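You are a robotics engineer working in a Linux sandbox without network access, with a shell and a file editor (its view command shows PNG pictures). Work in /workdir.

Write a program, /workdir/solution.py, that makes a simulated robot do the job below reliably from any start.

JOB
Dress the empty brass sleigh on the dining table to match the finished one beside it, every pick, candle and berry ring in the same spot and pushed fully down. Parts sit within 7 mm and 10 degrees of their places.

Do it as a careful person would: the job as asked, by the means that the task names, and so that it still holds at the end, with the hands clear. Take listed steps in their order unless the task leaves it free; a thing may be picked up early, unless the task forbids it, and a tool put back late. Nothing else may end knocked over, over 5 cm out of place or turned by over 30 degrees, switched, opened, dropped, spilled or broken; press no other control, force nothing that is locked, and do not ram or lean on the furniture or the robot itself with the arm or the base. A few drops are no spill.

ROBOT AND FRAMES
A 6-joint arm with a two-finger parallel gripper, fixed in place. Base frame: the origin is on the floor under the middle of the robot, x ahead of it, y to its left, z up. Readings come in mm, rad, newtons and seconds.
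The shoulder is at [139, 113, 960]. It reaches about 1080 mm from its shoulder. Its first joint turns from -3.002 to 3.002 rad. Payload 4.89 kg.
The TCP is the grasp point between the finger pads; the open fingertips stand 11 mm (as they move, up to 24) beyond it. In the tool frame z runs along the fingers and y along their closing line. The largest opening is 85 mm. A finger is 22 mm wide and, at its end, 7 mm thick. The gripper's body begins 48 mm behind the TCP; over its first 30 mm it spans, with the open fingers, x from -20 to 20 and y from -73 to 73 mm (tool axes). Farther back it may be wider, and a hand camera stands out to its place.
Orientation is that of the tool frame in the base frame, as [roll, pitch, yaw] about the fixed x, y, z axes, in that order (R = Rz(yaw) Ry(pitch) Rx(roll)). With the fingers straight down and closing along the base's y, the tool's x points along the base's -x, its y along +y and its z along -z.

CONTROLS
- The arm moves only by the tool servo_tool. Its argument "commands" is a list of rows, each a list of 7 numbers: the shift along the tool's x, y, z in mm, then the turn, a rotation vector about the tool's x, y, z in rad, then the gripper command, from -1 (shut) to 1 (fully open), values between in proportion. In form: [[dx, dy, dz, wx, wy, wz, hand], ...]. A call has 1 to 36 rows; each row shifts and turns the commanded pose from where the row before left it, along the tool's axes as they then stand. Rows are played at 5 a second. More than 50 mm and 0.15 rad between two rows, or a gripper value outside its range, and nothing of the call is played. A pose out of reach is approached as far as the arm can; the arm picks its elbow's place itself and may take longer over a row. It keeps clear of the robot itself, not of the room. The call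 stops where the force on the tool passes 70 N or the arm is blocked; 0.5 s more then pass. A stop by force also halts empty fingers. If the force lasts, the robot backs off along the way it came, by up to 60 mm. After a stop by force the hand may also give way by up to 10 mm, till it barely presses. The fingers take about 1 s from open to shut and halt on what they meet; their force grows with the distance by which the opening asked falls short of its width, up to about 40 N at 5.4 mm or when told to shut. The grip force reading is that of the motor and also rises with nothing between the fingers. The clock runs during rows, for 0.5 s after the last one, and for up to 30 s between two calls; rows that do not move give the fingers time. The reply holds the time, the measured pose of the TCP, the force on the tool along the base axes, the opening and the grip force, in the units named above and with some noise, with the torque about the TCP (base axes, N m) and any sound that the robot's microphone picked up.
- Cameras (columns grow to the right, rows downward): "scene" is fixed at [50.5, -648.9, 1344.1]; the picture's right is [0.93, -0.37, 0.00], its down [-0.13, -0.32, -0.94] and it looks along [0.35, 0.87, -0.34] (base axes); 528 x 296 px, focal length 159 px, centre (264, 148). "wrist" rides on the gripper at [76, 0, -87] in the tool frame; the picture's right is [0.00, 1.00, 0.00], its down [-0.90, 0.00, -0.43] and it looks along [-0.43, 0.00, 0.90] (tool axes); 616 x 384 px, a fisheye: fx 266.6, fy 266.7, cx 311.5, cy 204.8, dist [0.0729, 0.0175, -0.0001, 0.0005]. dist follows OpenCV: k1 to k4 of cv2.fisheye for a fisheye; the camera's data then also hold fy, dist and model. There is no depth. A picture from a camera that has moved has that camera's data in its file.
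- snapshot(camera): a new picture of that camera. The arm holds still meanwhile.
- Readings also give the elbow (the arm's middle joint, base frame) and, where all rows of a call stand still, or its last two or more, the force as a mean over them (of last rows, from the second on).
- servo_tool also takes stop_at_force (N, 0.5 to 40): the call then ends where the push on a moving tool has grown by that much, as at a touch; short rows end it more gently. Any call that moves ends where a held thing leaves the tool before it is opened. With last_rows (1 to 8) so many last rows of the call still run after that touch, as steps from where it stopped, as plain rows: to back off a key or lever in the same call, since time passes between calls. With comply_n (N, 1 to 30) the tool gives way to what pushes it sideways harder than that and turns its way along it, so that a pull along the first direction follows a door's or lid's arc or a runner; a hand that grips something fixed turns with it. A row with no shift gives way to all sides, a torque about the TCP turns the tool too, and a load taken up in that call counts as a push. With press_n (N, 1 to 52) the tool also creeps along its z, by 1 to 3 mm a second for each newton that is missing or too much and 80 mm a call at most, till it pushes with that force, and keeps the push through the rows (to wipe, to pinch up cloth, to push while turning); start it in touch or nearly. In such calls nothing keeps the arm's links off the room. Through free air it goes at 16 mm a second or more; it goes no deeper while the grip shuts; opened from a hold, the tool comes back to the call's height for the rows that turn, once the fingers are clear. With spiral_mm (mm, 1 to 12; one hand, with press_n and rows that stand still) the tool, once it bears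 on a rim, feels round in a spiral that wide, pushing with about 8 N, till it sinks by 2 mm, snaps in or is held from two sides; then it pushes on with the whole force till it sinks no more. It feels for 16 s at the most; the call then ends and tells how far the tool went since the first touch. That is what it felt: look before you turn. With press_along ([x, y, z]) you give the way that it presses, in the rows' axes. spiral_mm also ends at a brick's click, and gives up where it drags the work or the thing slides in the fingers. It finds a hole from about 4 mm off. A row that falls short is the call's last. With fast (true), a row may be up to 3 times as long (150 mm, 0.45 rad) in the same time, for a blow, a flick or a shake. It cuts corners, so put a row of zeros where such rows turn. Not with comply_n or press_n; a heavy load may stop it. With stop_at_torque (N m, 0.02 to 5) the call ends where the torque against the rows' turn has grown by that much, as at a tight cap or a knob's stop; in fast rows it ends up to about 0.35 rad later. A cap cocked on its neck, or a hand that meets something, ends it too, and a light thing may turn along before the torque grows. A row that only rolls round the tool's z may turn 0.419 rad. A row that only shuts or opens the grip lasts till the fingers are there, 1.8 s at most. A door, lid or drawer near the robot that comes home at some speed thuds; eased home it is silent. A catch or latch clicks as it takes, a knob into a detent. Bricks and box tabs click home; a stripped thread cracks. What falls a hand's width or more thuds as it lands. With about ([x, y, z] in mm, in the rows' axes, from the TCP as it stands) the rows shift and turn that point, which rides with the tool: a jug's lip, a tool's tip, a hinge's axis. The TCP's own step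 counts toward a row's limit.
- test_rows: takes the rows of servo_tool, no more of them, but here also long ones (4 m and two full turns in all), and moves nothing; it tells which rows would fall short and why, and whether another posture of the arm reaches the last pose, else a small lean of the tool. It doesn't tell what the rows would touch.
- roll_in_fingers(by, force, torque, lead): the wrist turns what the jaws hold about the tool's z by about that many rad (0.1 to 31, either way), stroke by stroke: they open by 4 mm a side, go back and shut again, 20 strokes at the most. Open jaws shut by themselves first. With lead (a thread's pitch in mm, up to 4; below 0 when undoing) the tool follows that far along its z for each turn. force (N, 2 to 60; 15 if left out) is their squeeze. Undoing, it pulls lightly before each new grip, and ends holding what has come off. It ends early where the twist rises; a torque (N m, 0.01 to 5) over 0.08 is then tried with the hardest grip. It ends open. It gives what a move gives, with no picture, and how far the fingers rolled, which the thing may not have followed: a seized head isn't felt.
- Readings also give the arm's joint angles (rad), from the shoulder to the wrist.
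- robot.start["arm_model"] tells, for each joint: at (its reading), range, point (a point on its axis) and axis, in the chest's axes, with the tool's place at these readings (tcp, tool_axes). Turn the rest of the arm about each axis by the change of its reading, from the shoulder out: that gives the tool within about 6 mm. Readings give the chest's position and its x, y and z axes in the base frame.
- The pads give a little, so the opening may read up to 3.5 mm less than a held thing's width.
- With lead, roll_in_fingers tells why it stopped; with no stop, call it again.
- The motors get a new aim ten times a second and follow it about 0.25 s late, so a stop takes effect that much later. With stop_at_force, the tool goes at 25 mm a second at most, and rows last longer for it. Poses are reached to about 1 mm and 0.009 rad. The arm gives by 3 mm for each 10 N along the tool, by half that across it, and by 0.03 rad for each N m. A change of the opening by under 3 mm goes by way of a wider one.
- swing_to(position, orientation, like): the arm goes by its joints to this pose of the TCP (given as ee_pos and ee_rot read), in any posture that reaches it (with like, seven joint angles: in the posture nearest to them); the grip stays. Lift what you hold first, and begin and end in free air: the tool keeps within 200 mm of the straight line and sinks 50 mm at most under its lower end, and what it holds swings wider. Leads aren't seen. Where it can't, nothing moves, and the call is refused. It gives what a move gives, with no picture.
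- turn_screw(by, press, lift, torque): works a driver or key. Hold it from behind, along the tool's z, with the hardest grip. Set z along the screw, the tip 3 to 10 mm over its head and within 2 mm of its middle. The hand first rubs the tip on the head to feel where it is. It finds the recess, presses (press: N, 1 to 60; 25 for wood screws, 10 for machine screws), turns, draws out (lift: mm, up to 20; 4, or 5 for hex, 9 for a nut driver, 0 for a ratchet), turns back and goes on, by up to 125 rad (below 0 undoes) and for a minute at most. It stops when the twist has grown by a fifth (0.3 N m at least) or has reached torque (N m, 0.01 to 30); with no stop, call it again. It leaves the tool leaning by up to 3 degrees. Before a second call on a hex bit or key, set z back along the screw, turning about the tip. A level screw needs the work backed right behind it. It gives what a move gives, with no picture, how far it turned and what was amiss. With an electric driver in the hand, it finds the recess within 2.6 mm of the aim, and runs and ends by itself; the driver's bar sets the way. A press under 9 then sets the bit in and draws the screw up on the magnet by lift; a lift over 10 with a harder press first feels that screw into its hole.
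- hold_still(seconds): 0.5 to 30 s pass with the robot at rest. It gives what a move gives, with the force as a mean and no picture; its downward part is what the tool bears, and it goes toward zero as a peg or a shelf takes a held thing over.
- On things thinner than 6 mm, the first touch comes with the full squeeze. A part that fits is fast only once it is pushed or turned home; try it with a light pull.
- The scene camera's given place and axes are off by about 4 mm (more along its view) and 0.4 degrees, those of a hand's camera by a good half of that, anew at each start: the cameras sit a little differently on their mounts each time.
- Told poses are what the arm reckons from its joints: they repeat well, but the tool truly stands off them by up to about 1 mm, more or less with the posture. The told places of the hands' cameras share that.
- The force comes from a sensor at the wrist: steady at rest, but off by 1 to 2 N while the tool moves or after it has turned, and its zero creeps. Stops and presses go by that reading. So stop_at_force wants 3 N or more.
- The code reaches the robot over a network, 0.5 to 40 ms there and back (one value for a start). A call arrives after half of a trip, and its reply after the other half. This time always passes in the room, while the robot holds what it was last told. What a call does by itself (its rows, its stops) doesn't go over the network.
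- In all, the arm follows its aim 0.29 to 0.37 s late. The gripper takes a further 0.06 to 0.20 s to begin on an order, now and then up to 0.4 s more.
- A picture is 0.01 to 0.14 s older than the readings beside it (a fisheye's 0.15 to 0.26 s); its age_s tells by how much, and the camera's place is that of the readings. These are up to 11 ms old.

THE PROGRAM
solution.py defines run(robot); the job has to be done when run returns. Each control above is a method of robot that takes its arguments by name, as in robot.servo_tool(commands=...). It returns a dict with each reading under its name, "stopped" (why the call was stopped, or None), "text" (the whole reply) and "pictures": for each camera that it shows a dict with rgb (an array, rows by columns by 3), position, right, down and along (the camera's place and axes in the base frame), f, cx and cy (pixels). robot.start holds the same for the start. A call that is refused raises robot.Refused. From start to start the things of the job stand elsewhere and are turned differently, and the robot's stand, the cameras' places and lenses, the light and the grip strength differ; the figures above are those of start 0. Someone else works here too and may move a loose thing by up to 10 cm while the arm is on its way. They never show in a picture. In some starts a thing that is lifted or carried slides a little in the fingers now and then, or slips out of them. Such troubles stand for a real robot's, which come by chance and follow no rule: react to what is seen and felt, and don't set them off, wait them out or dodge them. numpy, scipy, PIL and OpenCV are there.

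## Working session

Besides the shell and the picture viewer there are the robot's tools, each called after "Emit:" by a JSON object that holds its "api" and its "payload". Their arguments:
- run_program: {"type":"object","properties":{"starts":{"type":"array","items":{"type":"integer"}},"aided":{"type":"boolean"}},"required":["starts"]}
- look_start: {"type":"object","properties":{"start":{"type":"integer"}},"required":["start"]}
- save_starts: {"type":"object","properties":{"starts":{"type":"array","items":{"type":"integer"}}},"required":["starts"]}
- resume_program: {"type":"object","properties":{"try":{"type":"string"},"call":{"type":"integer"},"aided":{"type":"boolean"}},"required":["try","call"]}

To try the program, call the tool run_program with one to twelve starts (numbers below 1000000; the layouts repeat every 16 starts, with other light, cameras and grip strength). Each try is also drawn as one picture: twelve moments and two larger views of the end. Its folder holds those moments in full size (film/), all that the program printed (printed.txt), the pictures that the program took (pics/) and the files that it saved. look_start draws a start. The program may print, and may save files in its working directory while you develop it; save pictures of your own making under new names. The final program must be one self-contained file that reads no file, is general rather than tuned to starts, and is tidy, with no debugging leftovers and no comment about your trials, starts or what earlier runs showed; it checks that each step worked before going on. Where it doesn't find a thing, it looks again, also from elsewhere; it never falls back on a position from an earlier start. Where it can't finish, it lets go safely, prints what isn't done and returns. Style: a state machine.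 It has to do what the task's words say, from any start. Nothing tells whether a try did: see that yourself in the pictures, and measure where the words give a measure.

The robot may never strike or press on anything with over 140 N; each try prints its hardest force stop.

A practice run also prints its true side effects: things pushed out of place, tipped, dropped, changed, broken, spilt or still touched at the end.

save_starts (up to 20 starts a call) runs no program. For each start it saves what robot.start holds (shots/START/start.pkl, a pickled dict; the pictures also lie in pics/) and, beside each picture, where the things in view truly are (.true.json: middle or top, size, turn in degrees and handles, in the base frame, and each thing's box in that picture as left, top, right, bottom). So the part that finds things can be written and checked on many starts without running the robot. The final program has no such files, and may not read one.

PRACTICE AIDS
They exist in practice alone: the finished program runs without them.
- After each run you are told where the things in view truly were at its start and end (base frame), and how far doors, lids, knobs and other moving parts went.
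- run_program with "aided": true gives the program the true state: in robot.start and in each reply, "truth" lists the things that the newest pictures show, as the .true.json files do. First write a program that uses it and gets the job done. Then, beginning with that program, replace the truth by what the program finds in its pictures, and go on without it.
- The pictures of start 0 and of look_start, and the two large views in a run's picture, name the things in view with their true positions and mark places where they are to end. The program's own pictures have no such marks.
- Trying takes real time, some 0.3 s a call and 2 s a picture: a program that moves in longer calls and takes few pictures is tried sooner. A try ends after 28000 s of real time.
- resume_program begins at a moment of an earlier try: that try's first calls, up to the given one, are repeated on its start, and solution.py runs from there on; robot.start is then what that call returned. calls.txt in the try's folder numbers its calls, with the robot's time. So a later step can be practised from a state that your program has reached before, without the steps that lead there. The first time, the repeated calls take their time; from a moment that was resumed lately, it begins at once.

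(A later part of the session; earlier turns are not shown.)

```bash
cd /workdir && cat src/d_foam.py src/e_plan.py src/f_parts.py
```

```text
# ---------------------------------------------------------------- seeing against the foam

def marks_on_foam(view, points, step):
    """+1 where something small and dark covers the foam, -1 on bare foam, 0 off it."""
    colour = view.sample(points)
    ground = cv2.morphologyEx(cv2.GaussianBlur(colour, (0, 0), 1 / step), cv2.MORPH_CLOSE, disc(int(16 / step) | 1)) + 1
    white = np.percentile(view.rgb[..., 2], 99)
    foam = (ground[..., 2] > 0.35 * white) & (ground[..., 2] > 0.68 * ground[..., 0])
    return np.clip((0.68 - colour[..., 2] / ground[..., 2]) / 0.15, -1, 1) * foam


def match(marks, depth, band):
    """Score, up to 1, of a shape given as the depth of each point inside its outline."""
    kernel = (np.clip(2 * depth, -1, 1) * (abs(depth) < band)).astype(np.float32)
    return cv2.filter2D(marks, -1, kernel / abs(kernel).sum(), borderType=cv2.BORDER_CONSTANT)


def eyelet_scores(marks, step):
    radius = apart(patch(np.zeros(3), (9, 9), step), np.zeros(3))
    return match(marks, EYELET_RADIUS - radius, 3)


def find_eyelet(view, expected, within=8.0):
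    """The middle of the eyelet near a place, or None. Where glare hides its ring, its dark bore tells."""
    step = 0.25
    points = patch(at(expected, FOAM), (within + 12, within + 12), step)
    red, radius = view.sample(points)[..., 0], apart(patch(np.zeros(3), (6, 6), step), np.zeros(3))
    score = eyelet_scores(marks_on_foam(view, points, step), step)
    score += match(1 - 2 * red / (np.percentile(red, 90) + 1), BORE_RADIUS - radius, 1.5)
    score[apart(points, expected) > within] = -1
    return points[peak(score)] if score.max() > 0.55 else None


def find_tip(view, expected, eyelet, within=(30, 11)):
    """The point of a stem held over the foam at a known height, or None."""
    step = 0.25
    shadow = view.slide(expected, FOAM)
    sight = shadow - view.origin
    slope = -sight[2] / apart(shadow, view.origin)
    points = patch(shadow, np.add(within, 12), step, bearing(sight))
    marks = marks_on_foam(view, points, step)
    marks[apart(points, eyelet) < EYELET_RADIUS + 1] = 0
    cell = patch(np.zeros(3), (10, 7), step)
    scale = (view.origin[2] - FOAM) / (view.origin[2] - expected[2])
    depth = np.max([scale * min(STEM_RADIUS, 0.8 + 0.55 * h) - apart(cell, [scale * h / slope, 0])
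                    for h in np.arange(0, 30, 0.5)], axis=0)
    score = match(marks, depth, 3)
    score[~Frame(shadow, bearing(sight)).covers(points, within)] = -1
    return view.slide(points[peak(score)], expected[2]) if score.max() > 0.4 else None


@dataclass
class Frame:
    """The place and turn of a sleigh or a rack."""
    origin: np.ndarray
    yaw: float

    def place(self, local, z):
        local = np.asarray(local, float)
        level = self.origin[:2] + local @ turn(self.yaw)[:2, :2].T
        return np.concatenate([level, np.broadcast_to(z, local.shape[:-1])[..., None]], axis=-1)

    def local(self, points):
        return (points - self.origin) @ turn(self.yaw)[:, :2]

    def covers(self, points, half):
        return np.all(abs(self.local(points)) < half, axis=-1)


def fit_layout(scores, points, step, layout, yaws):
    """The frame that puts a layout's spots on the best scores of their maps."""
    best = (-np.inf, None)
    for yaw in yaws:
        total = 0
        for score, (x, y) in zip(scores, layout @ turn(yaw)[:2, :2].T / step):
            total = total + cv2.warpAffine(score, np.float32([[1, 0, -y], [0, 1, -x]]), score.shape[::-1])
        if total.max() / len(layout) > best[0]:
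            best = (total.max() / len(layout), Frame(points[peak(total)], yaw))
    return best


# ---------------------------------------------------------------- keeping clear
# Obstacles are upright blocks with rounded corners. What moves is a set of
# balls (x, y, z, radius) in the tool frame.

def block(middle, top, radius=0, half=(0, 0), yaw=0):
    return middle[0], middle[1], top, radius, *half, np.cos(np.radians(yaw)), np.sin(np.radians(yaw))


def part_blocks(kind, foot, axis=UP, spare=0):
    levels, radii = kind.slices()
    centres, lying = foot + levels[:, None] * axis, np.hypot(*axis[:2])
    shown = slice(radii.argmax() if lying < 0.1 and axis[2] > 0 else 0, None)
    return [block(centre, centre[2] + lying * r, r + spare) for centre, r in zip(centres[shown], radii[shown])]


def sleigh_blocks(frame):
    def rim(y):
        return 827 + (58 if y > 0 else 28) * max(0, (abs(y) - 90) / 88) ** 2

    def wall(y):
        return 825 + (rim(np.sign(y) * 178) - 825) * (abs(y) - 148) / 30

    pieces = [(0, 0, HOLE_MOUTH - 1, (56, 178))] + [(x, 0, rim(0), (0, 90)) for x in (-56, 56)]
    for end in (-1, 1):
        pieces += [(x, end * y, rim(end * y), (0, 1)) for x in (-56, 56) for y in np.linspace(98, 178, 9)]
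        pieces += [(0, end * y, wall(end * y), (52, 1)) for y in (154, 162, 170, 178)]
    return [block(frame.place((x, y), 0), top, 4, half, frame.yaw) for x, y, top, half in pieces]


def hand_balls(width):
    """The outside of the fingers, the palm, the camera and the plug at an opening."""
    y = width / 2
    z = np.sqrt(57.1 ** 2 - (y - 5.7) ** 2) - 77.5
    corners = np.array([(11, y, z + 45), (11, y + 7.5, z + 45), (11, y + 7.5, z + 37), (8, y + 13, z + 35),
                        (13.5, y + 31.5, z - 3), (19.5, y + 33, z - 12), (19.5, min(y + 40, 73), -75)])
    edge = np.concatenate([np.linspace(a, b, 2 + int(np.linalg.norm(b - a) / 9))
                           for a, b in zip(corners, corners[1:])])
    fingers = np.concatenate([edge * (sx, sy, 1) for sx in (-1, 0, 1) for sy in (-1, 1)])
    around = np.radians(np.arange(0, 360, 30))
    palm = [(rx * np.cos(a), ry * np.sin(a), depth) for a in around for rx, ry, depth in
            ((21, 42, -65), (26, 42, -85), (34, 41, -100), (39, 39, -112), (40, 40, -135), (45, 45, -160),
             (55, 55, -210))]
    camera = [(x, side, depth) for side in (-15, 0, 15) for x, depth in
              ((52, -103), (63, -89), (75, -82), (86, -75), (95, -86), (103, -98), (78, -118))]
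    plug = list(product((-40, -57), (-19, 0, 19), (-79, -100, -120)))
    points = np.unique(np.concatenate([fingers, palm, camera, plug]), axis=0)
    return np.c_[points, np.zeros(len(points))]


def part_balls(kind, foot, axis):
    levels, radii = kind.slices(12)
    return np.c_[foot + levels[:, None] * axis, radii]


def level_gaps(points, blocks):
    """The level distance of every point from every block; negative inside."""
    x, y, _, radius, half_x, half_y, cos, sin = blocks.T
    dx, dy = points[:, :1] - x, points[:, 1:2] - y
    u, v = abs(dx * cos + dy * sin) - half_x, abs(dy * cos - dx * sin) - half_y
    return np.hypot(np.maximum(u, 0), np.maximum(v, 0)) + np.minimum(np.maximum(u, v), 0) - radius


def near(blocks, point, within):
    return blocks[level_gaps(point[None], blocks)[0] < within]


def gaps(balls, pose, blocks):
    """Level and vertical gaps between every ball and every block."""
    points = pose[0] + balls[:, :3] @ pose[1].T
    return level_gaps(points, blocks) - balls[:, 3:], points[:, 2:] - balls[:, 3:] - blocks[:, 2]


def clearance(balls, pose, blocks):
    level, vertical = gaps(balls, pose, blocks)
    outside = np.hypot(np.maximum(level, 0), np.maximum(vertical, 0))
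    return np.min(outside + np.minimum(np.maximum(level, vertical), 0), initial=100)


def safe_height(balls, start, end, blocks, margin):
    """The lowest TCP height for a level move between two poses."""
    height = TABLE
    for position, rotation in path(start, end, margin + 4, (margin + 4) / 120):
        level, vertical = gaps(balls, (at(position, 0), rotation), near(blocks, position, 260))
        height = max(height, margin - np.min(vertical[level < margin], initial=0))
    return height


def route(balls, start, end, blocks, cruise=TABLE):
    """Poses that lead over all blocks: out of a tight place, across, and into the next."""
    def drawn_back(pose, by):
        return pose[0] - by * turn(bearing(pose[0]))[:, 0], pose[1]

    floor = min(start[0][2], end[0][2])
    for out, into in sorted(product((0, 70, 140), repeat=2), key=sum):
        stops = [start, drawn_back(start, out), drawn_back(end, into), end]
        poses = []
        for a, b, margin, lowest, used in zip(stops, stops[1:], (5, 14, 5), (floor, cruise, floor), (out, True, into)):
            if used:
                z = max(safe_height(balls, a, b, blocks, margin), floor, lowest)
                poses += [(at(a[0], z), a[1]), (at(b[0], z), b[1])]
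        if all(in_reach(*pose, spare=4) or np.linalg.norm(pose[0] - start[0]) < 3 for pose in poses):
            return poses + [end]
    return None


# ---------------------------------------------------------------- seeing the parts

def seen_share(views, colour, points, least=1):
    """The share of the views, among those not hidden by the hand, in which points have a colour."""
    both = sum(view.sample(points, np.dstack([view.colours[colour], view.colours["free"]])) for view in views)
    return both[..., 0] / np.maximum(both[..., 1], least)


def standing_scores(views, kind, feet, step, hidden):
    """How much it looks as if a part stood on each point of a level grid."""
    levels, radii = kind.slices(2, seen=True)
    shown = np.flatnonzero((feet[0, 0, 2] + levels > hidden) & (radii > 3))
    total = 0
    for i in shown[(np.array([0.15, 0.5, 0.85]) * len(shown)).astype(int)]:
        share = seen_share(views, kind.colour, feet + levels[i] * UP)
        radius = apart(patch(np.zeros(3), (radii[i] + 9,) * 2, step), np.zeros(3))
        inside, around = radius < 0.9 * radii[i], abs(radius - radii[i] - 6) < 3
        total = total + cv2.filter2D(share, -1, np.float32(inside / inside.sum() - around / around.sum()))
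    return total / 3


def silhouette(view, kind, foot, axis, hidden):
    """The depth in pixels of each pixel inside a part's outline, on a window, and that window's corner."""
    levels, radii = kind.slices(8, seen=True)
    centres = foot + levels[:, None] * axis
    across = np.linalg.svd(axis[None])[2][1:]
    around = np.linspace(0, 2 * np.pi, 20, endpoint=False)
    circle = np.c_[np.cos(around), np.sin(around)] @ across
    rims = centres[:, None] + radii[:, None, None] * circle
    rims[..., 2] = np.maximum(rims[..., 2], hidden)
    pixels = view.project(rims)
    corner = pixels.min(axis=(0, 1)).astype(int) - 12
    mask = np.zeros((pixels.max(axis=(0, 1)).astype(int) + 13 - corner)[::-1], np.uint8)
    fine = ((pixels - corner) * 16).astype(np.int32)
    for pair in zip(fine, fine[1:]):
        cv2.fillConvexPoly(mask, cv2.convexHull(np.concatenate(pair)), 1, shift=4)
    inside, outside = (cv2.distanceTransform(m, cv2.DIST_L2, 5) for m in (mask, 1 - mask))
    return inside - outside - mask, corner


def outline_scores(view, kind, feet, hidden, axis):
    """How well a part's outline fits a view, up to 1, for a small grid of feet; and how much of it shows."""
    levels, radii = kind.slices(seen=True)
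    foot, middle = feet.mean(axis=(0, 1)), np.average(levels, weights=radii) * axis
    depth, corner = silhouette(view, kind, foot, axis, hidden)
    slides = view.project(feet + middle) - view.project(foot + middle)
    reach = int(abs(slides).max()) + 2
    size = (depth.shape[1] + 2 * reach, depth.shape[0] + 2 * reach)
    colour, free = (cv2.warpAffine(view.colours[name], np.c_[np.eye(2), reach - corner], size)
                    for name in (kind.colour, "free"))
    band = min(11, 1 + 4 * view.focal[0] / np.linalg.norm(foot + middle - view.origin))
    shares = []
    for zone in (np.clip(0.5 - depth, 0, 1) * (depth > -band), np.clip(depth + 0.5, 0, 1)):
        zone = np.float32(zone / zone.sum())
        shown = cv2.matchTemplate(free, zone, cv2.TM_CCORR)
        shares.append(cv2.matchTemplate(colour, zone, cv2.TM_CCORR) / np.maximum(shown, 0.3))
    score = cv2.remap(shares[1] - shares[0], np.float32(slides + reach), None, cv2.INTER_LINEAR)
    return score, shown[reach, reach]


def sight_part(views, kind, foot, within, hidden, axis=UP):
    """The best fit of a part near a place: its score and its foot."""
    feet = patch(foot, (within, within), 0.5)
    scores, shown = zip(*(outline_scores(view, kind, feet, hidden, axis) for view in views))
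    score = np.tensordot(shown, scores, 1) / max(sum(shown), 0.5)
    return float(score.max()), feet[peak(score)]


def fit_frame(local, seen, frame):
    """Shift and turn a frame till its local points lie on the seen ones."""
    def misses(q):
        return np.r_[(Frame(q[:2], q[2]).place(local, 0) - seen)[:, :2].ravel(), 0.3 * (q[2] - frame.yaw)]

    fit = least_squares(misses, [*frame.origin[:2], frame.yaw], loss="soft_l1").x
    return Frame(at(fit, frame.origin[2]), fit[2])


def share_out(views, places, levels):
    """Which part of the kit stands at each place, as a Part and a score.

    levels gives, for each kind that may occur, the height of its foot and
    the height below which it is hidden.
    """
    sights = {(i, kind): sight_part(views, kind, at(place, foot), 6, hidden)
              for i, place in enumerate(places) for kind, (foot, hidden) in levels.items()}
    kit = [kind for kind in levels for _ in range(kind.count)]
    rows, columns = linear_sum_assignment([[-sights[i, kind][0] for kind in kit] for i in range(len(places))])
    return [(Part(kit[j], sights[i, kit[j]][1]), sights[i, kit[j]][0]) for i, j in zip(rows, columns)]


def find_sleigh(views):
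    """Roughly where the empty sleigh is, by its holes; its back is not yet told from its front."""
    points = patch(np.array([850, -270, FOAM]), (260, 330), 1.0)
    score = np.mean([eyelet_scores(marks_on_foam(view, points, 1.0), 1.0) for view in views], axis=0)
    return fit_layout([cv2.dilate(score, np.ones((3, 3)))] * len(HOLES), points, 1.0, HOLES, np.arange(-30, 30.1))[1]


def find_racks(views, sleigh):
    """The block and the rail, each as a frame and its slots."""
    step = 3.0
    feet = patch(at(sleigh.origin + (-80, 130, 0), RACK_FLOOR), (240, 480), step)
    score = np.max([standing_scores(views, kind, feet, step, RACK_TOP) for kind in ORDER if kind is not RING], axis=0)
    racks = []
    for slots in (BLOCK, RAIL):
        _, frame = fit_layout([score] * len(slots), feet, step, slots, np.arange(-30, 30.1, 1.5))
        racks.append((frame, slots))
        for slot in frame.place(slots, 0):
            score[apart(feet, slot) < 30] = 0
    return racks


def find_model(views, sleigh):
    """The finished sleigh, by the parts that stand in it; its back is not yet told from its front."""
    step = 2.0
    feet = patch(at(sleigh.origin + (-30, -430, 0), 0), (200, 300), step)
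    score = np.max([standing_scores(views, kind, feet + kind.seat * UP, step, FOAM)
                    for kind in ORDER if kind not in (CUP, RING)], axis=0)
    return fit_layout([score] * len(HOLES), feet, step, HOLES, np.arange(-30, 30.1, 1.0))[1]


def face_right_way(views, frame):
    """The frame, turned half round if the taller end wall is not at its back."""
    wall = np.array(list(product(np.arange(-45, 46, 5), (170, 172, 174, 176))), float).reshape(-1, 4, 2)
    heights = 825 + 2 * (wall[..., 1] - 148)
    back, front = (seen_share(views, "gold", frame.place(sign * wall, heights)).mean() for sign in (1, -1))
    return frame if back > front else Frame(frame.origin, frame.yaw + 180)


def find_rings(views, sleighs):
    """The rings that lie on the table, the surest first."""
    step = 2.0
    feet = patch(at(sleighs[0].origin + (-80, -130, 0), TABLE), (260, 520), step)
    score = standing_scores(views, RING, feet, step, TABLE)
    for sleigh in sleighs:
        score[sleigh.covers(feet, (55, 170))] = 0
    found = []
    while score.max() > 0.15 and len(found) < 5:
        foot = feet[peak(score)]
        score[apart(feet, foot) < 30] = 0
        found.append(sight_part(views, RING, foot, 6, TABLE))
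    return [foot for score, foot in sorted(found, key=lambda f: -f[0]) if score > 0.25]


def card_blocks(views, model):
    """Blocks that cover the white tent card in front of the finished sleigh."""
    points = patch(at(model.origin + (-170, 0, 0), TABLE + 10), (110, 220), 2)
    blobs, count = label(seen_share(views, "silver", points) > 0.7)
    if not count:
        return []
    white = points[blobs == 1 + np.argmax(np.bincount(blobs.ravel())[1:])]
    middle = white.mean(axis=0)
    yaw = bearing(np.linalg.eigh((white - middle).T[:2] @ (white - middle)[:, :2])[1][:, 0])
    return [block(middle, TABLE + 11 * tier, 4, (22 - 4.5 * tier, 57), yaw) for tier in (1, 2, 3, 4)]


def find_again(views, frame, parts, holes=()):
    """A sleigh or rack that may have been moved, by the parts in it and its open holes."""
    step = 2.0
    feet = patch(at(frame.origin, 0), (220, 300), step)
    maps = {(p.kind, p.foot[2], p.hidden): None for p in parts}
    maps = {key: standing_scores(views, key[0], feet + key[1] * UP, step, key[2]) for key in maps}
    scores = [maps[p.kind, p.foot[2], p.hidden] for p in parts]
    if len(holes):
        fine = patch(at(frame.origin, FOAM), (220, 300), 1.0)
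        eyelets = np.mean([eyelet_scores(marks_on_foam(view, fine, 1.0), 1.0) for view in views], axis=0)
        scores += [cv2.dilate(eyelets, np.ones((3, 3)))[::2, ::2]] * len(holes)
    layout = np.array([frame.local(p.foot) for p in parts] + list(holes))
    stays = np.mean([score[apart(feet, frame.place(spot, 0)) < 6].max() for score, spot in zip(scores, layout)])
    quality, moved = fit_layout(scores, feet, step, layout, frame.yaw + np.arange(-30, 30.1, 1.0))
    return moved if quality > stays + 0.1 else frame
```

```bash
cd /workdir && cat src/g_fallen.py src/h_grasp.py
```

```text
# ---------------------------------------------------------------- seeing a fallen part

def height_map(blocks):
    """A function that gives the top of the blocks, or of the table, under points."""
    corner, tops = np.array([400, -1100]), np.full((800, 1600), TABLE, np.float32)
    for row in blocks:
        reach = int(row[3] + np.hypot(*row[4:6])) + 1
        points = patch(at(row, 0).round(), (reach, reach), 1).reshape(-1, 3)
        cells = np.clip(points[level_gaps(points, row[None])[:, 0] < 0, :2] - corner, 0, np.array(tops.shape) - 1)
        np.maximum.at(tops, tuple(cells.astype(int).T), row[2])
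    return lambda points: cv2.remap(tops, np.float32(points[..., 1::-1] - corner[::-1]), None,
                                    cv2.INTER_NEAREST, borderValue=TABLE)


def mark_new(view, old, kind, ground, taken):
    """The view, with the head and the stem of a part that an older view from there lacks as its colours.

    Its "ground" becomes the height at which each line of sight meets something known.
    The parts that were taken since the older view are left out of account.
    """
    rays = view.rays()
    sights = view.origin + 300 * rays
    now, then = (np.log(cv2.GaussianBlur(rgb, (0, 0), 0.7) + 10)
                 for rgb in (np.float32(view.rgb), old.sample(sights)))
    changed = ramp(np.ptp(now - then, axis=-1) + 0.4 * abs(np.mean(now - then, axis=-1)), 0.08, 0.22)
    free = view.colours["free"] * (rays @ view.axes[2] > 0.45)
    for part in taken:
        for level, radius in zip(*part.kind.slices()):
            centre = part.foot + level * part.axis
            size = view.focal[0] * (radius + 3) / np.linalg.norm(centre - view.origin)
            cv2.circle(free, view.project(centre).round().astype(int).tolist(), round(size), 0, -1)
    slopes, meets = rays / np.minimum(rays[..., 2:], -0.1), np.full(free.shape, TABLE, np.float32)
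    for z in np.arange(TABLE + 3, 900, 4):
        meets[ground(view.origin + slopes * (z - view.origin[2])) > z] = z
    # Brass mirrors whatever is near it, so a change in it means little.
    free *= 1 - 0.85 * cv2.dilate(old.sample(sights, old.colours["gold"]), np.ones((5, 5)))
    head = changed * view.colours[kind.colour]
    if other := {REINDEER: "silver", POINSETTIA: "wreath"}.get(kind):
        unclipped = view.rgb[..., 1] < 245
        head += changed * view.colours[other] * (1 - old.sample(sights, old.colours[other])) * unclipped
    head = np.maximum(head, binary_fill_holes(cv2.morphologyEx(head, cv2.MORPH_CLOSE, disc(5)) > 0.5))
    head = cv2.morphologyEx(head, cv2.MORPH_OPEN, disc(9))
    thin = cv2.morphologyEx(abs(now - then).max(axis=-1), cv2.MORPH_TOPHAT, disc(13))
    stem = ramp(thin, 0.06, 0.2) * (1 - cv2.dilate(head, disc(3))) * (1 - view.colours["silver"])
    marked = copy(view)
    marked.colours = {"head": head * free, "stem": stem * free, "free": free, "ground": meets}
    return marked


def axis_frame(heading, pitch):
    """A rotation whose z points toward a heading and so far above the level."""
    return turn(heading) @ Rotation.from_euler("y", 90 - pitch, degrees=True).as_matrix()


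def overlap(view, kind, rims):
    """The pixels of a part, given as its rims, that a view bears out, less those that it speaks against."""
    pixels = view.project(rims)
    low = np.clip(pixels.min(axis=(0, 1)).astype(int), 0, np.array(view.rgb.shape[1::-1]) - 1)
    window = tuple(slice(a, max(a, int(b)) + 2) for a, b in zip(low[::-1], pixels.max(axis=(0, 1))[::-1]))
    head, stem, free, ground = (view.colours[name][window] for name in ("head", "stem", "free", "ground"))
    tops = np.zeros((2, *free.shape), np.float32)
    fine = ((pixels - low) * 16).astype(np.int32)
    for i, (_, radius) in enumerate(kind.outline[1:]):
        cv2.fillConvexPoly(tops[int(radius == 3)], cv2.convexHull(np.concatenate(fine[i:i + 2])),
                           rims[i:i + 2, :, 2].mean() + radius / 2, shift=4)
    on_head, on_stem = tops > ground - 3
    return (head - 0.35 * free)[on_head].sum() + 2 * (stem - 0.25 * free)[on_stem & ~on_head].sum()


def fit_fallen(views, kind, ground, spot):
    """The best fit of a part whose head is near a spot: its score and the Part."""
    form = REINDEER_BODY if kind is REINDEER else kind
    levels, radii = np.array(form.outline).T
    around = np.radians(np.arange(0, 360, 30))
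    shape = np.dstack([np.outer(radii, np.cos(around)), np.outer(radii, np.sin(around)),
                       np.outer(levels - form.waist, np.ones(12))])
    area = 2 * np.trapezoid(radii, levels) * sum((v.focal[0] / np.linalg.norm(v.origin - spot)) ** 2 for v in views)

    def rims_at(pose):
        return pose[:3] + shape @ axis_frame(*pose[3:]).T

    def misfit(pose):
        rims = rims_at(pose)
        sunk = np.clip(ground(rims) - rims[..., 2], 0, 4).mean() + max(TABLE - rims[..., 2].min(), 0)
        return 0.02 * sunk - sum(overlap(view, form, rims) for view in views) / area

    guesses = []
    for guess in sorted((np.r_[spot, heading, pitch] for pitch in range(-80, 81, 20)
                         for heading in np.arange(0, 360, 15 / np.cos(np.radians(pitch)))), key=misfit):
        if all(axis_frame(*guess[3:])[:, 2] @ axis_frame(*other[3:])[:, 2] < 0.8 for other in guesses):
            guesses.append(guess)

    def polish(guess):
        options = {"initial_simplex": guess + 8 * np.eye(6, 5), "xatol": 0.3, "fatol": 1e-3}
        return minimize(misfit, guess, method="Nelder-Mead", options=options).x

    best = min(map(polish, guesses[:6]), key=misfit)
    best = min(map(polish, (best, best * (1, 1, 1, 1, -1) + (0, 0, 0, 180, 0))), key=misfit)
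    score = -misfit(best)
    if kind is RING:
        # A ring shows its tilt badly, but one that is this low lies flat.
        flat = best[2] - np.median(ground(rims_at(best))) < 10
        best[4] = 90 if flat else best[4]
    gap = np.min(rims_at(best)[..., 2] - ground(rims_at(best)))
    best[2] -= gap if abs(gap) < 7 else 0
    axis = axis_frame(*best[3:])[:, 2]
    axis *= -1 if kind is RING and axis[2] < 0 else 1
    return score, Part(kind, best[:3] - form.waist * axis, axis=axis, fallen=True)


def find_fallen(views, kind, ground, sleigh):
    """The part of a kind that lies anywhere in views from mark_new, or None."""
    grid = patch(at(sleigh.origin + (-70, 30, 0), 0), (170, 510), 5)
    cells = np.array([grid + z * UP for z in np.arange(TABLE, 900, 5)])
    shares = np.array([seen_share(views, "head", layer, 3) * (layer[..., 2] > ground(layer)) for layer in cells])
    shares, fits = gaussian_filter(shares, 1.3), [(0.18, None)]
    while shares.max() > 0.25 and len(fits) < 4:
        blobs, _ = label(shares > 0.7 * shares.max())
        blob = cells[blobs == blobs[peak(shares)]]
        spot = blob.mean(axis=0)
        best_placed = sorted(views, key=lambda v: -v.sample(blob[None, :999], v.colours["head"]).sum()
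                             / np.linalg.norm(v.origin - spot))
        fits.append(fit_fallen(best_placed[:6], kind, ground, spot))
        shares[:, apart(grid, spot) < 40] = 0
    return max(fits, key=lambda fit: fit[0])[1]


# ---------------------------------------------------------------- handling a fallen part

# Points of a pad that may come to bear on the part, in the tool frame, the firmest hold first.
CONTACTS = np.array([(0, 0, 8), (0, 0, 14), (0, 0, 19), (-8, 0, 20), (8, 0, 20)])
RUN_UP = 40.0  # the last of the way to a part, which the hand goes along its fingers


@dataclass
class Grasp:
    pose: tuple
    contact: np.ndarray
    tilt: float  # between the fingers and the part's axis
    final: bool  # whether the part can go into the sleigh in this hold


def arm_room(balls, pose, blocks):
    """The clearance of hand and wrist, where the arm can take a pose and keeps off the chairs to its left."""
    position, rotation = pose
    if rotation[2, 2] > -0.46 or not (in_reach(*pose) and in_reach(position + 100 * UP, rotation)):
        return -np.inf
    joints = np.array(posture(*pose)[:2])
    if joints[0, 1] > max(0, position[1] - 20) and joints[0, 0] < position[0] - 70:
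        return -np.inf
    arm = np.c_[(joints - position) @ rotation, (55, 60)]
    return min(clearance(arm, pose, blocks), clearance(balls, pose, near(blocks, position - 90 * rotation[:, 2], 150)))


def grasps(part, blocks, whim):
    """The ways in which there is room to take a part as it lies, the best first, or shuffled by whim."""
    kind, balls = part.kind, hand_balls(part.kind.width + 14)
    upright = axis_frame(bearing(part.axis), np.degrees(np.arcsin(part.axis[2])))
    levels = {kind.hold} | {h for h in kind.waist + np.arange(-50, 51, 25)
                            if np.interp(h, *zip(*kind.outline), left=0, right=0) > 8}
    # Only a pick or candle that lies flat on the table is seen well enough to go straight in.
    plain = kind is not RING and max(part.foot[2], part.head[2] - kind.width / 2) < TABLE + 12
    tilts = (5, 15, 30, 45, 60, 75, 90) if kind is RING else (35, 45, 60, 75, 90, 105, 120, 135)
    ranked = []
    for tilt, flip in product(tilts, (0, 180)):
        options = []
        for spin, level, (rank, contact) in product(range(0, 360, 15), levels, enumerate(CONTACTS)):
            rotation = upright @ turn(spin) @ attitude(0, tilt) @ turn(flip)
            position = part.foot + level * part.axis - rotation @ contact
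            if all((room := arm_room(balls, (position - back * rotation[:, 2], rotation), blocks)) > 0.5
                   for back in (RUN_UP, 0)):
                final = plain and tilt <= 45 and not flip and level == kind.hold
                merit = min(room, 4) + 4 * final - 0.2 * rank - 3 * abs(rotation[2, 1]) - 2 * rotation[2, 2]
                options.append((merit + whim * np.random.rand(), Grasp((position, rotation), contact, tilt, final)))
        ranked += sorted(options, key=lambda option: option[0])[-1:]
    return [grasp for _, grasp in sorted(ranked, key=lambda option: -option[0])]


def resting_pose(kind, held, spots, blocks, edge):
    """The pose at which the hand lays what it holds on the table with the most room, or None.

    A ring is laid flat, anything else on its side and so that the hand can get at its head.
    """
    across = np.cross((0, 1, 0), held[1])
    across /= np.linalg.norm(across)
    own = np.array([across, np.cross(held[1], across), held[1]])
    hand, body = hand_balls(kind.width + 14), part_balls(kind, *held)
    best, choice = -np.inf, None
    for pitch, heading, spin in product((90, 72, 55) if kind is RING else (10,), range(0, 360, 10), (0, 180)):
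        rotation = axis_frame(heading, pitch) @ turn(spin) @ own
        centres = body[:, :3] @ rotation.T
        bottom = np.min(centres[:, 2] - body[:, 3] * np.cos(np.radians(pitch)))
        fall = max(bottom - np.min(hand[:, :3] @ rotation[2]), 0)
        again = attitude(0, 30) if kind is RING else axis_frame(heading, 5) @ attitude(0, 45)
        for spot in spots if fall < 15 else ():
            pose = spot - at(centres.mean(axis=0), bottom - fall), rotation
            room, around = arm_room(hand, pose, blocks), clearance(body, pose, np.vstack([blocks, edge]))
            if room > 2 and around > 5:
                head = pose[0] + rotation @ (held[0] + kind.hold * held[1])
                later = arm_room(hand, (at(head - 10 * again[:, 2], TABLE + 28), again), blocks)
                merit = min(room, 8) + min(around, 30) / 3 + np.clip(later, -9, 15) - fall / 3 + pitch / 4
                if merit > best:
                    best, choice = merit, pose
    return choice
```

```bash
cd /workdir && sed -n 1,320p src/j_job.py
```

```text
# ---------------------------------------------------------------- the job

# Where the foot is set down, try by try, along the line of sight and across it.
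FEELERS = np.array([(0, 0, 0), (0, 0, 0), (-1.2, 0, 0), (1.2, 0, 0), (0, 1.2, 0), (0, -1.2, 0)]
                   + [0.62 * np.sqrt(n) * turn(137.5 * n)[:, 0] * (1.2, 1, 0) for n in range(4, 32)])
ATTEMPTS = 8

# Where pictures are taken from: x and y from a thing's middle, height, yaw and tilt.
WIDE_LOOKS = [(640, y, 1080, 0, 15) for y in (-50, -300, -550)]
OVERHEAD_LOOKS = [(-50, y, 1010, 0, 15) for y in (-150, 0, 130, 250, 390)]
BLOCK_LOOKS = ((-20, -20, 1010, 20, 15), (-30, -100, 1010, 20, 20))
RAIL_LOOKS = ((0, 70, 980, 0, 20), (0, -70, 980, 0, 15))
CLOSE_LOOKS = ((-160, 120, 980, -20, 30), (-200, 20, 940, 0, 30), (-130, 0, 1000, 0, 15))


class Stuck(Exception):
    """The present step cannot be done."""


class Job:
    """A state machine: each state is a method that returns the next one."""

    def __init__(self, robot):
        self.hand = Hand(robot)
        self.sleigh = self.model = None
        self.racks, self.card, self.parts = [], [], []
        self.plan = []  # pairs of kind and hole, in the order of work
        self.attempts = Counter()
        self.before, self.stock = [], []  # views of the table, and its parts, as they were found
        self.wander = np.zeros(3)  # shifts the places that pictures are taken from
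        self.part = self.hole = None
        self.held = None  # the held part's foot and axis in the tool frame
        self.pivot = None  # the point of that axis that lies between the pads
        self.source = None  # the pose at which it was taken
        self.pick_yaw = self.place_yaw = self.tilt = None
        self.target = None
        self.tries = 0
        self.felt = False  # whether a touch has told the height of the held part's foot
        self.lean = np.array([-0.5, 0.0, 0.0])  # how far off the seen hole the foot goes in best

    def run(self):
        state = self.survey
        while state:
            try:
                state = state()
            except (Stuck, self.hand.robot.Refused) as reason:
                print(f"Trouble: {reason}.")
                if state in (self.survey, self.lay_down, self.inspect):
                    break
                self.part.refusals += 1
                state = self.lay_down if self.held else self.choose
        for kind, hole in self.undone():
            print(f"Not done: the {kind.name} in hole {hole + 1}.")
        if not self.undone():
            print("The sleigh is dressed." if self.stock else "Not done: all of the job.")

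    # What is where.

    def undone(self):
        return [(kind, hole) for kind, hole in self.plan
                if not any(p.kind is kind and p.hole == hole for p in self.parts)]

    def lost(self, kind):
        return kind.count - sum(p.kind is kind for p in self.parts)

    def seated(self, kind, hole):
        return Part(kind, self.sleigh.place(HOLES[hole], kind.seat), TAPER.mouth if kind is TAPER else FOAM, hole=hole)

    def pattern(self):
        return [Part(kind, self.model.place(HOLES[hole], kind.seat)) for kind, hole in self.plan]

    def open_holes(self):
        return [i for i in range(len(HOLES)) if all(p.hole != i for p in self.parts)]

    def shift_sleigh(self, frame):
        self.sleigh = frame
        for part in self.parts:
            if part.hole is not None:
                part.foot = frame.place(HOLES[part.hole], part.kind.seat)

    def track_sleigh(self, view):
        """Follow small shifts of the sleigh by the open holes near the hand; gives those that show."""
        near = [i for i in self.open_holes() if apart(HOLES[i], HOLES[self.hole]) < 110]
        seen = {i: find_eyelet(view, self.sleigh.place(HOLES[i], FOAM)) for i in near}
        seen = {i: point for i, point in seen.items() if point is not None}
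        if seen:
            self.shift_sleigh(fit_frame(HOLES[list(seen)], np.array(list(seen.values())), self.sleigh))
        return seen

    def follow_sleigh(self, views):
        placed = [p for p in self.parts if p.hole is not None and p.kind is not RING]
        self.shift_sleigh(find_again(views, self.sleigh, placed, HOLES[self.open_holes()]))

    def follow_racks(self, views):
        """Find a rack again by the parts that should be in it, while they are enough to go by."""
        for rack, (frame, slots) in enumerate(self.racks):
            parts = [p for p in self.parts if p.rack == rack and p is not self.part]
            moved = find_again(views, frame, parts) if len(parts) > 2 else frame
            self.racks[rack] = moved, slots
            for part in self.stock:
                if part.rack == rack:
                    part.foot = moved.place(frame.local(part.foot), part.foot[2])
                    part.yaw += moved.yaw - frame.yaw

    def find_lost(self, views, kind):
        """Add a part that has fallen to the known ones, if it shows. It may have fallen into its place."""
        ground, known = height_map(np.array(self.fixtures())), self.stock + self.parts + self.pattern()
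        marked = [mark_new(view, old, kind, ground, known) for view, old in zip(views, self.before)]
        if part := find_fallen(marked, kind, ground, self.sleigh):
            upright = part.axis[2] > 0.9 or kind is RING
            places = [self.seated(*step) for step in self.undone() if step[0] is kind]
            home = [place for place in places if upright and np.linalg.norm(place.head - part.head) < 10]
            self.parts.append(home[0] if home else part)

    def fixtures(self):
        racks = [block(frame.origin, RACK_TOP, half=half, yaw=frame.yaw)
                 for (frame, _), half in zip(self.racks, RACK_HALVES)]
        return sleigh_blocks(self.sleigh) + sleigh_blocks(self.model) + racks

    def obstacles(self, without=None):
        # The table's own ornaments stand beyond the sleighs.
        blocks = self.fixtures() + self.card + [block(self.sleigh.origin + (330, 200, 0), 1150, half=(200, 400))]
        for part in self.pattern():
            blocks += part_blocks(part.kind, part.foot, spare=4)
        for part in self.parts:
            if part is not without:
                blocks += part_blocks(part.kind, part.foot, part.axis)
        return np.array(blocks)

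    def foot(self):
        return self.hand.position + self.hand.rotation @ self.held[0]

    def holding(self):
        return self.hand.opening > 9

    # Getting about.

    def travel(self, position, rotation, cruise=TABLE):
        """Take the hand, and what it holds, clear over everything to a pose; True if it gets there."""
        hand = self.hand
        balls = hand_balls(hand.opening)
        if self.held:
            balls = np.vstack([balls, part_balls(self.part.kind, *self.held)])
        poses = route(balls, hand.pose, (position, rotation), self.obstacles(self.part if self.held else None), cruise)
        if poses is None:
            raise Stuck("there is no clear way within reach")
        for pose in poses[:-1]:
            if len(path(hand.pose, pose, 2, 0.02)) > 2 and not hand.move(*pose):
                return False
        if hand.position[2] > position[2] + 5:
            return hand.move(position, rotation, pace=5, rest=2, stop_at_force=6)
        return hand.move(position, rotation, rest=2)

    def look_from(self, position, rotation):
        self.hand.move(position, rotation, rest=2)
        return self.hand.look()

    def look_round(self, middle, stations):
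        return [self.look_from(at(middle + (x, y, 0), z) + self.wander, attitude(yaw, tilt))
                for x, y, z, yaw, tilt in stations]

    def rise(self):
        """Take the hand up and back from the work, and open it if it is empty."""
        hand = self.hand
        self.travel(np.array([640, np.clip(hand.position[1], -550, -50), 1100]), attitude(0, 15), cruise=1000)
        if not self.held:
            hand.grip(85)

    def room(self, foot, lift, width, yaws, tilt):
        """How well the hand fits round the part at a place, for each yaw."""
        balls, blocks = hand_balls(width), near(self.obstacles(self.part), foot, 260)
        # The cup and the taper that a part goes onto are not in its way.
        blocks = blocks[(apart(blocks, foot) > 1) | (blocks[:, 4] > 0)]
        rooms = []
        for yaw in yaws:
            rotation = attitude(yaw, tilt)
            tcp = foot - rotation @ self.held[0] if self.held else self.part.kind.tcp(foot, rotation)
            # Chairs stand to the left, so the wrist stays to the right of what is there.
            usable = in_reach(tcp + lift * UP, rotation) and (tcp[1] < 0 or yaw > 10)
            rooms.append(min(clearance(balls, (tcp, rotation), blocks), 7) if usable else -np.inf)
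        return np.array(rooms)

    def whim(self):
        """How much chance may sway a choice, so that a step that fails is tried in another way."""
        return 0.7 * (self.attempts[self.part.kind, self.hole] - 1)

    def yaws(self, middle):
        """The yaws at which the hand may work, and what speaks against each."""
        swings = np.arange(-70.0, 71.0, 5.0) if self.part.kind is not REINDEER else np.zeros(1)
        return middle + swings, abs(swings) / 30 + self.whim() * np.random.rand(len(swings))

    def room_to_set(self, yaws, tilt):
        kind = self.part.kind
        return self.room(self.seated(kind, self.hole).foot, kind.mouth - kind.seat + 25, kind.width + 6, yaws, tilt)

    def placings(self, tilt):
        """The yaws for setting the part, and the merit of each."""
        yaws, flaws = self.yaws((self.sleigh.yaw + 90) % 180 - 90)
        return yaws, self.room_to_set(yaws, tilt) - flaws

    def choose_approach(self):
        """Set the tilt, and the yaws for taking and for setting the part; gives the room for taking it."""
        part, kind = self.part, self.part.kind
        way = part.foot - self.seated(kind, self.hole).foot
        pick, flaws = self.yaws((part.yaw + 45) % 90 - 45 if kind.facing else bearing(way + (600, 0, 0)))
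        best, choice = -np.inf, None
        for tilt in (30, 35, 40, 45):
            room = self.room(part.foot, kind.hover - kind.grip + 5, kind.width + 16, pick, tilt)
            take, (place, put) = room - flaws, self.placings(tilt)
            if kind.facing:
                take = put = (take + put) / 2
            merit = take.max() + put.max() - tilt / 5
            if merit > best:
                best, choice = merit, (tilt, pick[take.argmax()], place[put.argmax()], room[take.argmax()])
        if choice is None:
            raise Stuck(f"the {kind.name} or its place is out of reach")
        self.tilt, self.pick_yaw, self.place_yaw, room = choice
        return room

    def resting_pose(self, held):
        """Where a part so held can be laid down on the open table round the rail, or None."""
        rail = at(self.racks[1][0].origin, TABLE)
        blocks, edge = self.obstacles(self.part), block(rail - (172, 0, 0), 1000, half=(100, 900))
        spots = patch(rail + (24, -130, 0), (48, 330), 12).reshape(-1, 3)
        return resting_pose(self.part.kind, held, spots[level_gaps(spots, blocks).min(axis=1) > 25], blocks, edge)

    def held_at(self, pose):
        return (self.part.foot - pose[0]) @ pose[1], self.part.axis @ pose[1]

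    def close(self, pivot):
        """Shut the fingers on the part; True if it is held."""
        self.hand.grip(0)
        self.source, self.pivot, self.tries, self.felt = self.hand.pose, pivot, 0, False
        return self.holding()

    def take(self, check=False):
        """Go down round the standing part from above it and close on it; True if it is held."""
        hand, part = self.hand, self.part
        tcp = part.kind.tcp(part.foot, hand.rotation)
        hand.move(at(tcp, hand.position[2]))
        there = hand.move(tcp, pace=5, rest=1, stop_at_force=6)
        if there and check:
            score, foot = sight_part([hand.look()], part.kind, part.foot, 8, part.hidden)
            there = score > 0.2 and abs((foot - part.foot) @ hand.rotation[:, 1]) < 6
        pivot = (at(part.foot, tcp[2]) - tcp) @ hand.rotation
        if there and self.close(pivot) and (not check or abs(hand.opening - part.kind.width) < 9):
            self.held = self.held_at((at(tcp, hand.position[2]), hand.rotation))
            return True
        self.let_go(16)
        return False

    def let_go(self, spare):
        """Open by so much more than the part is wide, and rise clear of it."""
        hand = self.hand
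        hand.grip(self.part.kind.width + spare)
        self.held = None
        hand.move(hand.position + 30 * UP, pace=8, rest=1)

    def hover_height(self):
        """The height at which the foot shows clear of what it is to enter."""
        kind = self.part.kind
        eye = attitude(0, self.tilt) @ (View.MOUNT - self.held[0])
        return kind.mouth + (2 + 9.5 * eye[2] / -eye[0] if kind.mouth == HOLE_MOUTH else 9)

    def lacking_turn(self):
        return (self.sleigh.yaw - self.part.yaw + 180) % 360 - 180 if self.part.kind.facing else 0

    # The states.

    def survey(self):
        """Look over the table, and find both sleighs and the racks."""
        hand = self.hand
        self.attempts["survey"] += 1
        if self.attempts["survey"] > 5:
            raise Stuck("the sleighs and their parts cannot be made out")
        self.wander = np.random.uniform((-30, -40, 0), (10, 40, 20)) * (self.attempts["survey"] > 1)
        hand.grip(85)
        hand.move(at(hand.position, 1150))
        hand.move(np.array([600, -100, 1150]), attitude(0, 10))
        wide = self.look_round(np.zeros(3), WIDE_LOOKS)
        hand.calibrate(wide, table_colour(wide))
        sleigh = face_right_way(wide, find_sleigh(wide))
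        overhead = self.look_round(sleigh.origin, OVERHEAD_LOOKS)
        eyelets = {i: find_eyelet(overhead[1], hole, 6) for i, hole in enumerate(sleigh.place(HOLES, FOAM))}
        eyelets = {i: point for i, point in eyelets.items() if point is not None}
        if len(eyelets) < 8:
            return self.survey
        self.sleigh = fit_frame(HOLES[list(eyelets)], np.array(list(eyelets.values())), sleigh)
        self.racks, model = find_racks(wide, sleigh), find_model(wide[1:], sleigh)
        of_racks = self.look_round(self.racks[0][0].origin, BLOCK_LOOKS)
        of_racks += self.look_round(self.racks[1][0].origin, RAIL_LOOKS)
        of_model = self.look_round(model.origin, CLOSE_LOOKS)
        self.before = wide + overhead + of_racks + of_model
        hand.calibrate(self.before, table_colour(wide))
        if not (self.read_pattern(wide[1:] + of_model, model) and self.take_stock(wide[:2] + of_racks)):
            return self.survey
        self.add_rings(self.before)
        self.stock = list(self.parts)
        return self.choose

    def add_rings(self, views):
        rings = find_rings(views[1:3] + views[-4:], [self.sleigh, self.model])
        self.parts += [Part(RING, foot) for foot in rings[:self.lost(RING)]]

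    def read_pattern(self, views, model):
        """Plan the work after the finished sleigh, far row first; True if all of it shows."""
        levels = {k: (k.seat, 857 if k is TAPER else FOAM) for k in ORDER if k not in (CUP, RING)}
        # Its end walls look like golden parts, so it may have been found one hole too far along.
        frames = [face_right_way(views, Frame(model.place((0, y), 0), model.yaw)) for y in (-48, 0, 48)]
        self.model, pattern = max(((frame, share_out(views[1:], frame.place(HOLES, 0), levels)) for frame in frames),
                                  key=lambda fit: sum(score for _, score in fit[1]))
        self.card = card_blocks(views, self.model)
        self.plan = [(kind, hole) for hole, (part, _) in enumerate(pattern)
                     for kind in ((CUP, TAPER, RING) if part.kind is TAPER else (part.kind,))]
        far_side = np.sign(turn(self.sleigh.yaw)[0, 0])
        self.plan.sort(key=lambda step: (-far_side * HOLES[step[1], 0], ORDER.index(step[0])))
        return min(score for _, score in pattern) > 0.22

    def take_stock(self, views):
        """See which part stands in which slot of the racks; True if all of them show."""
```

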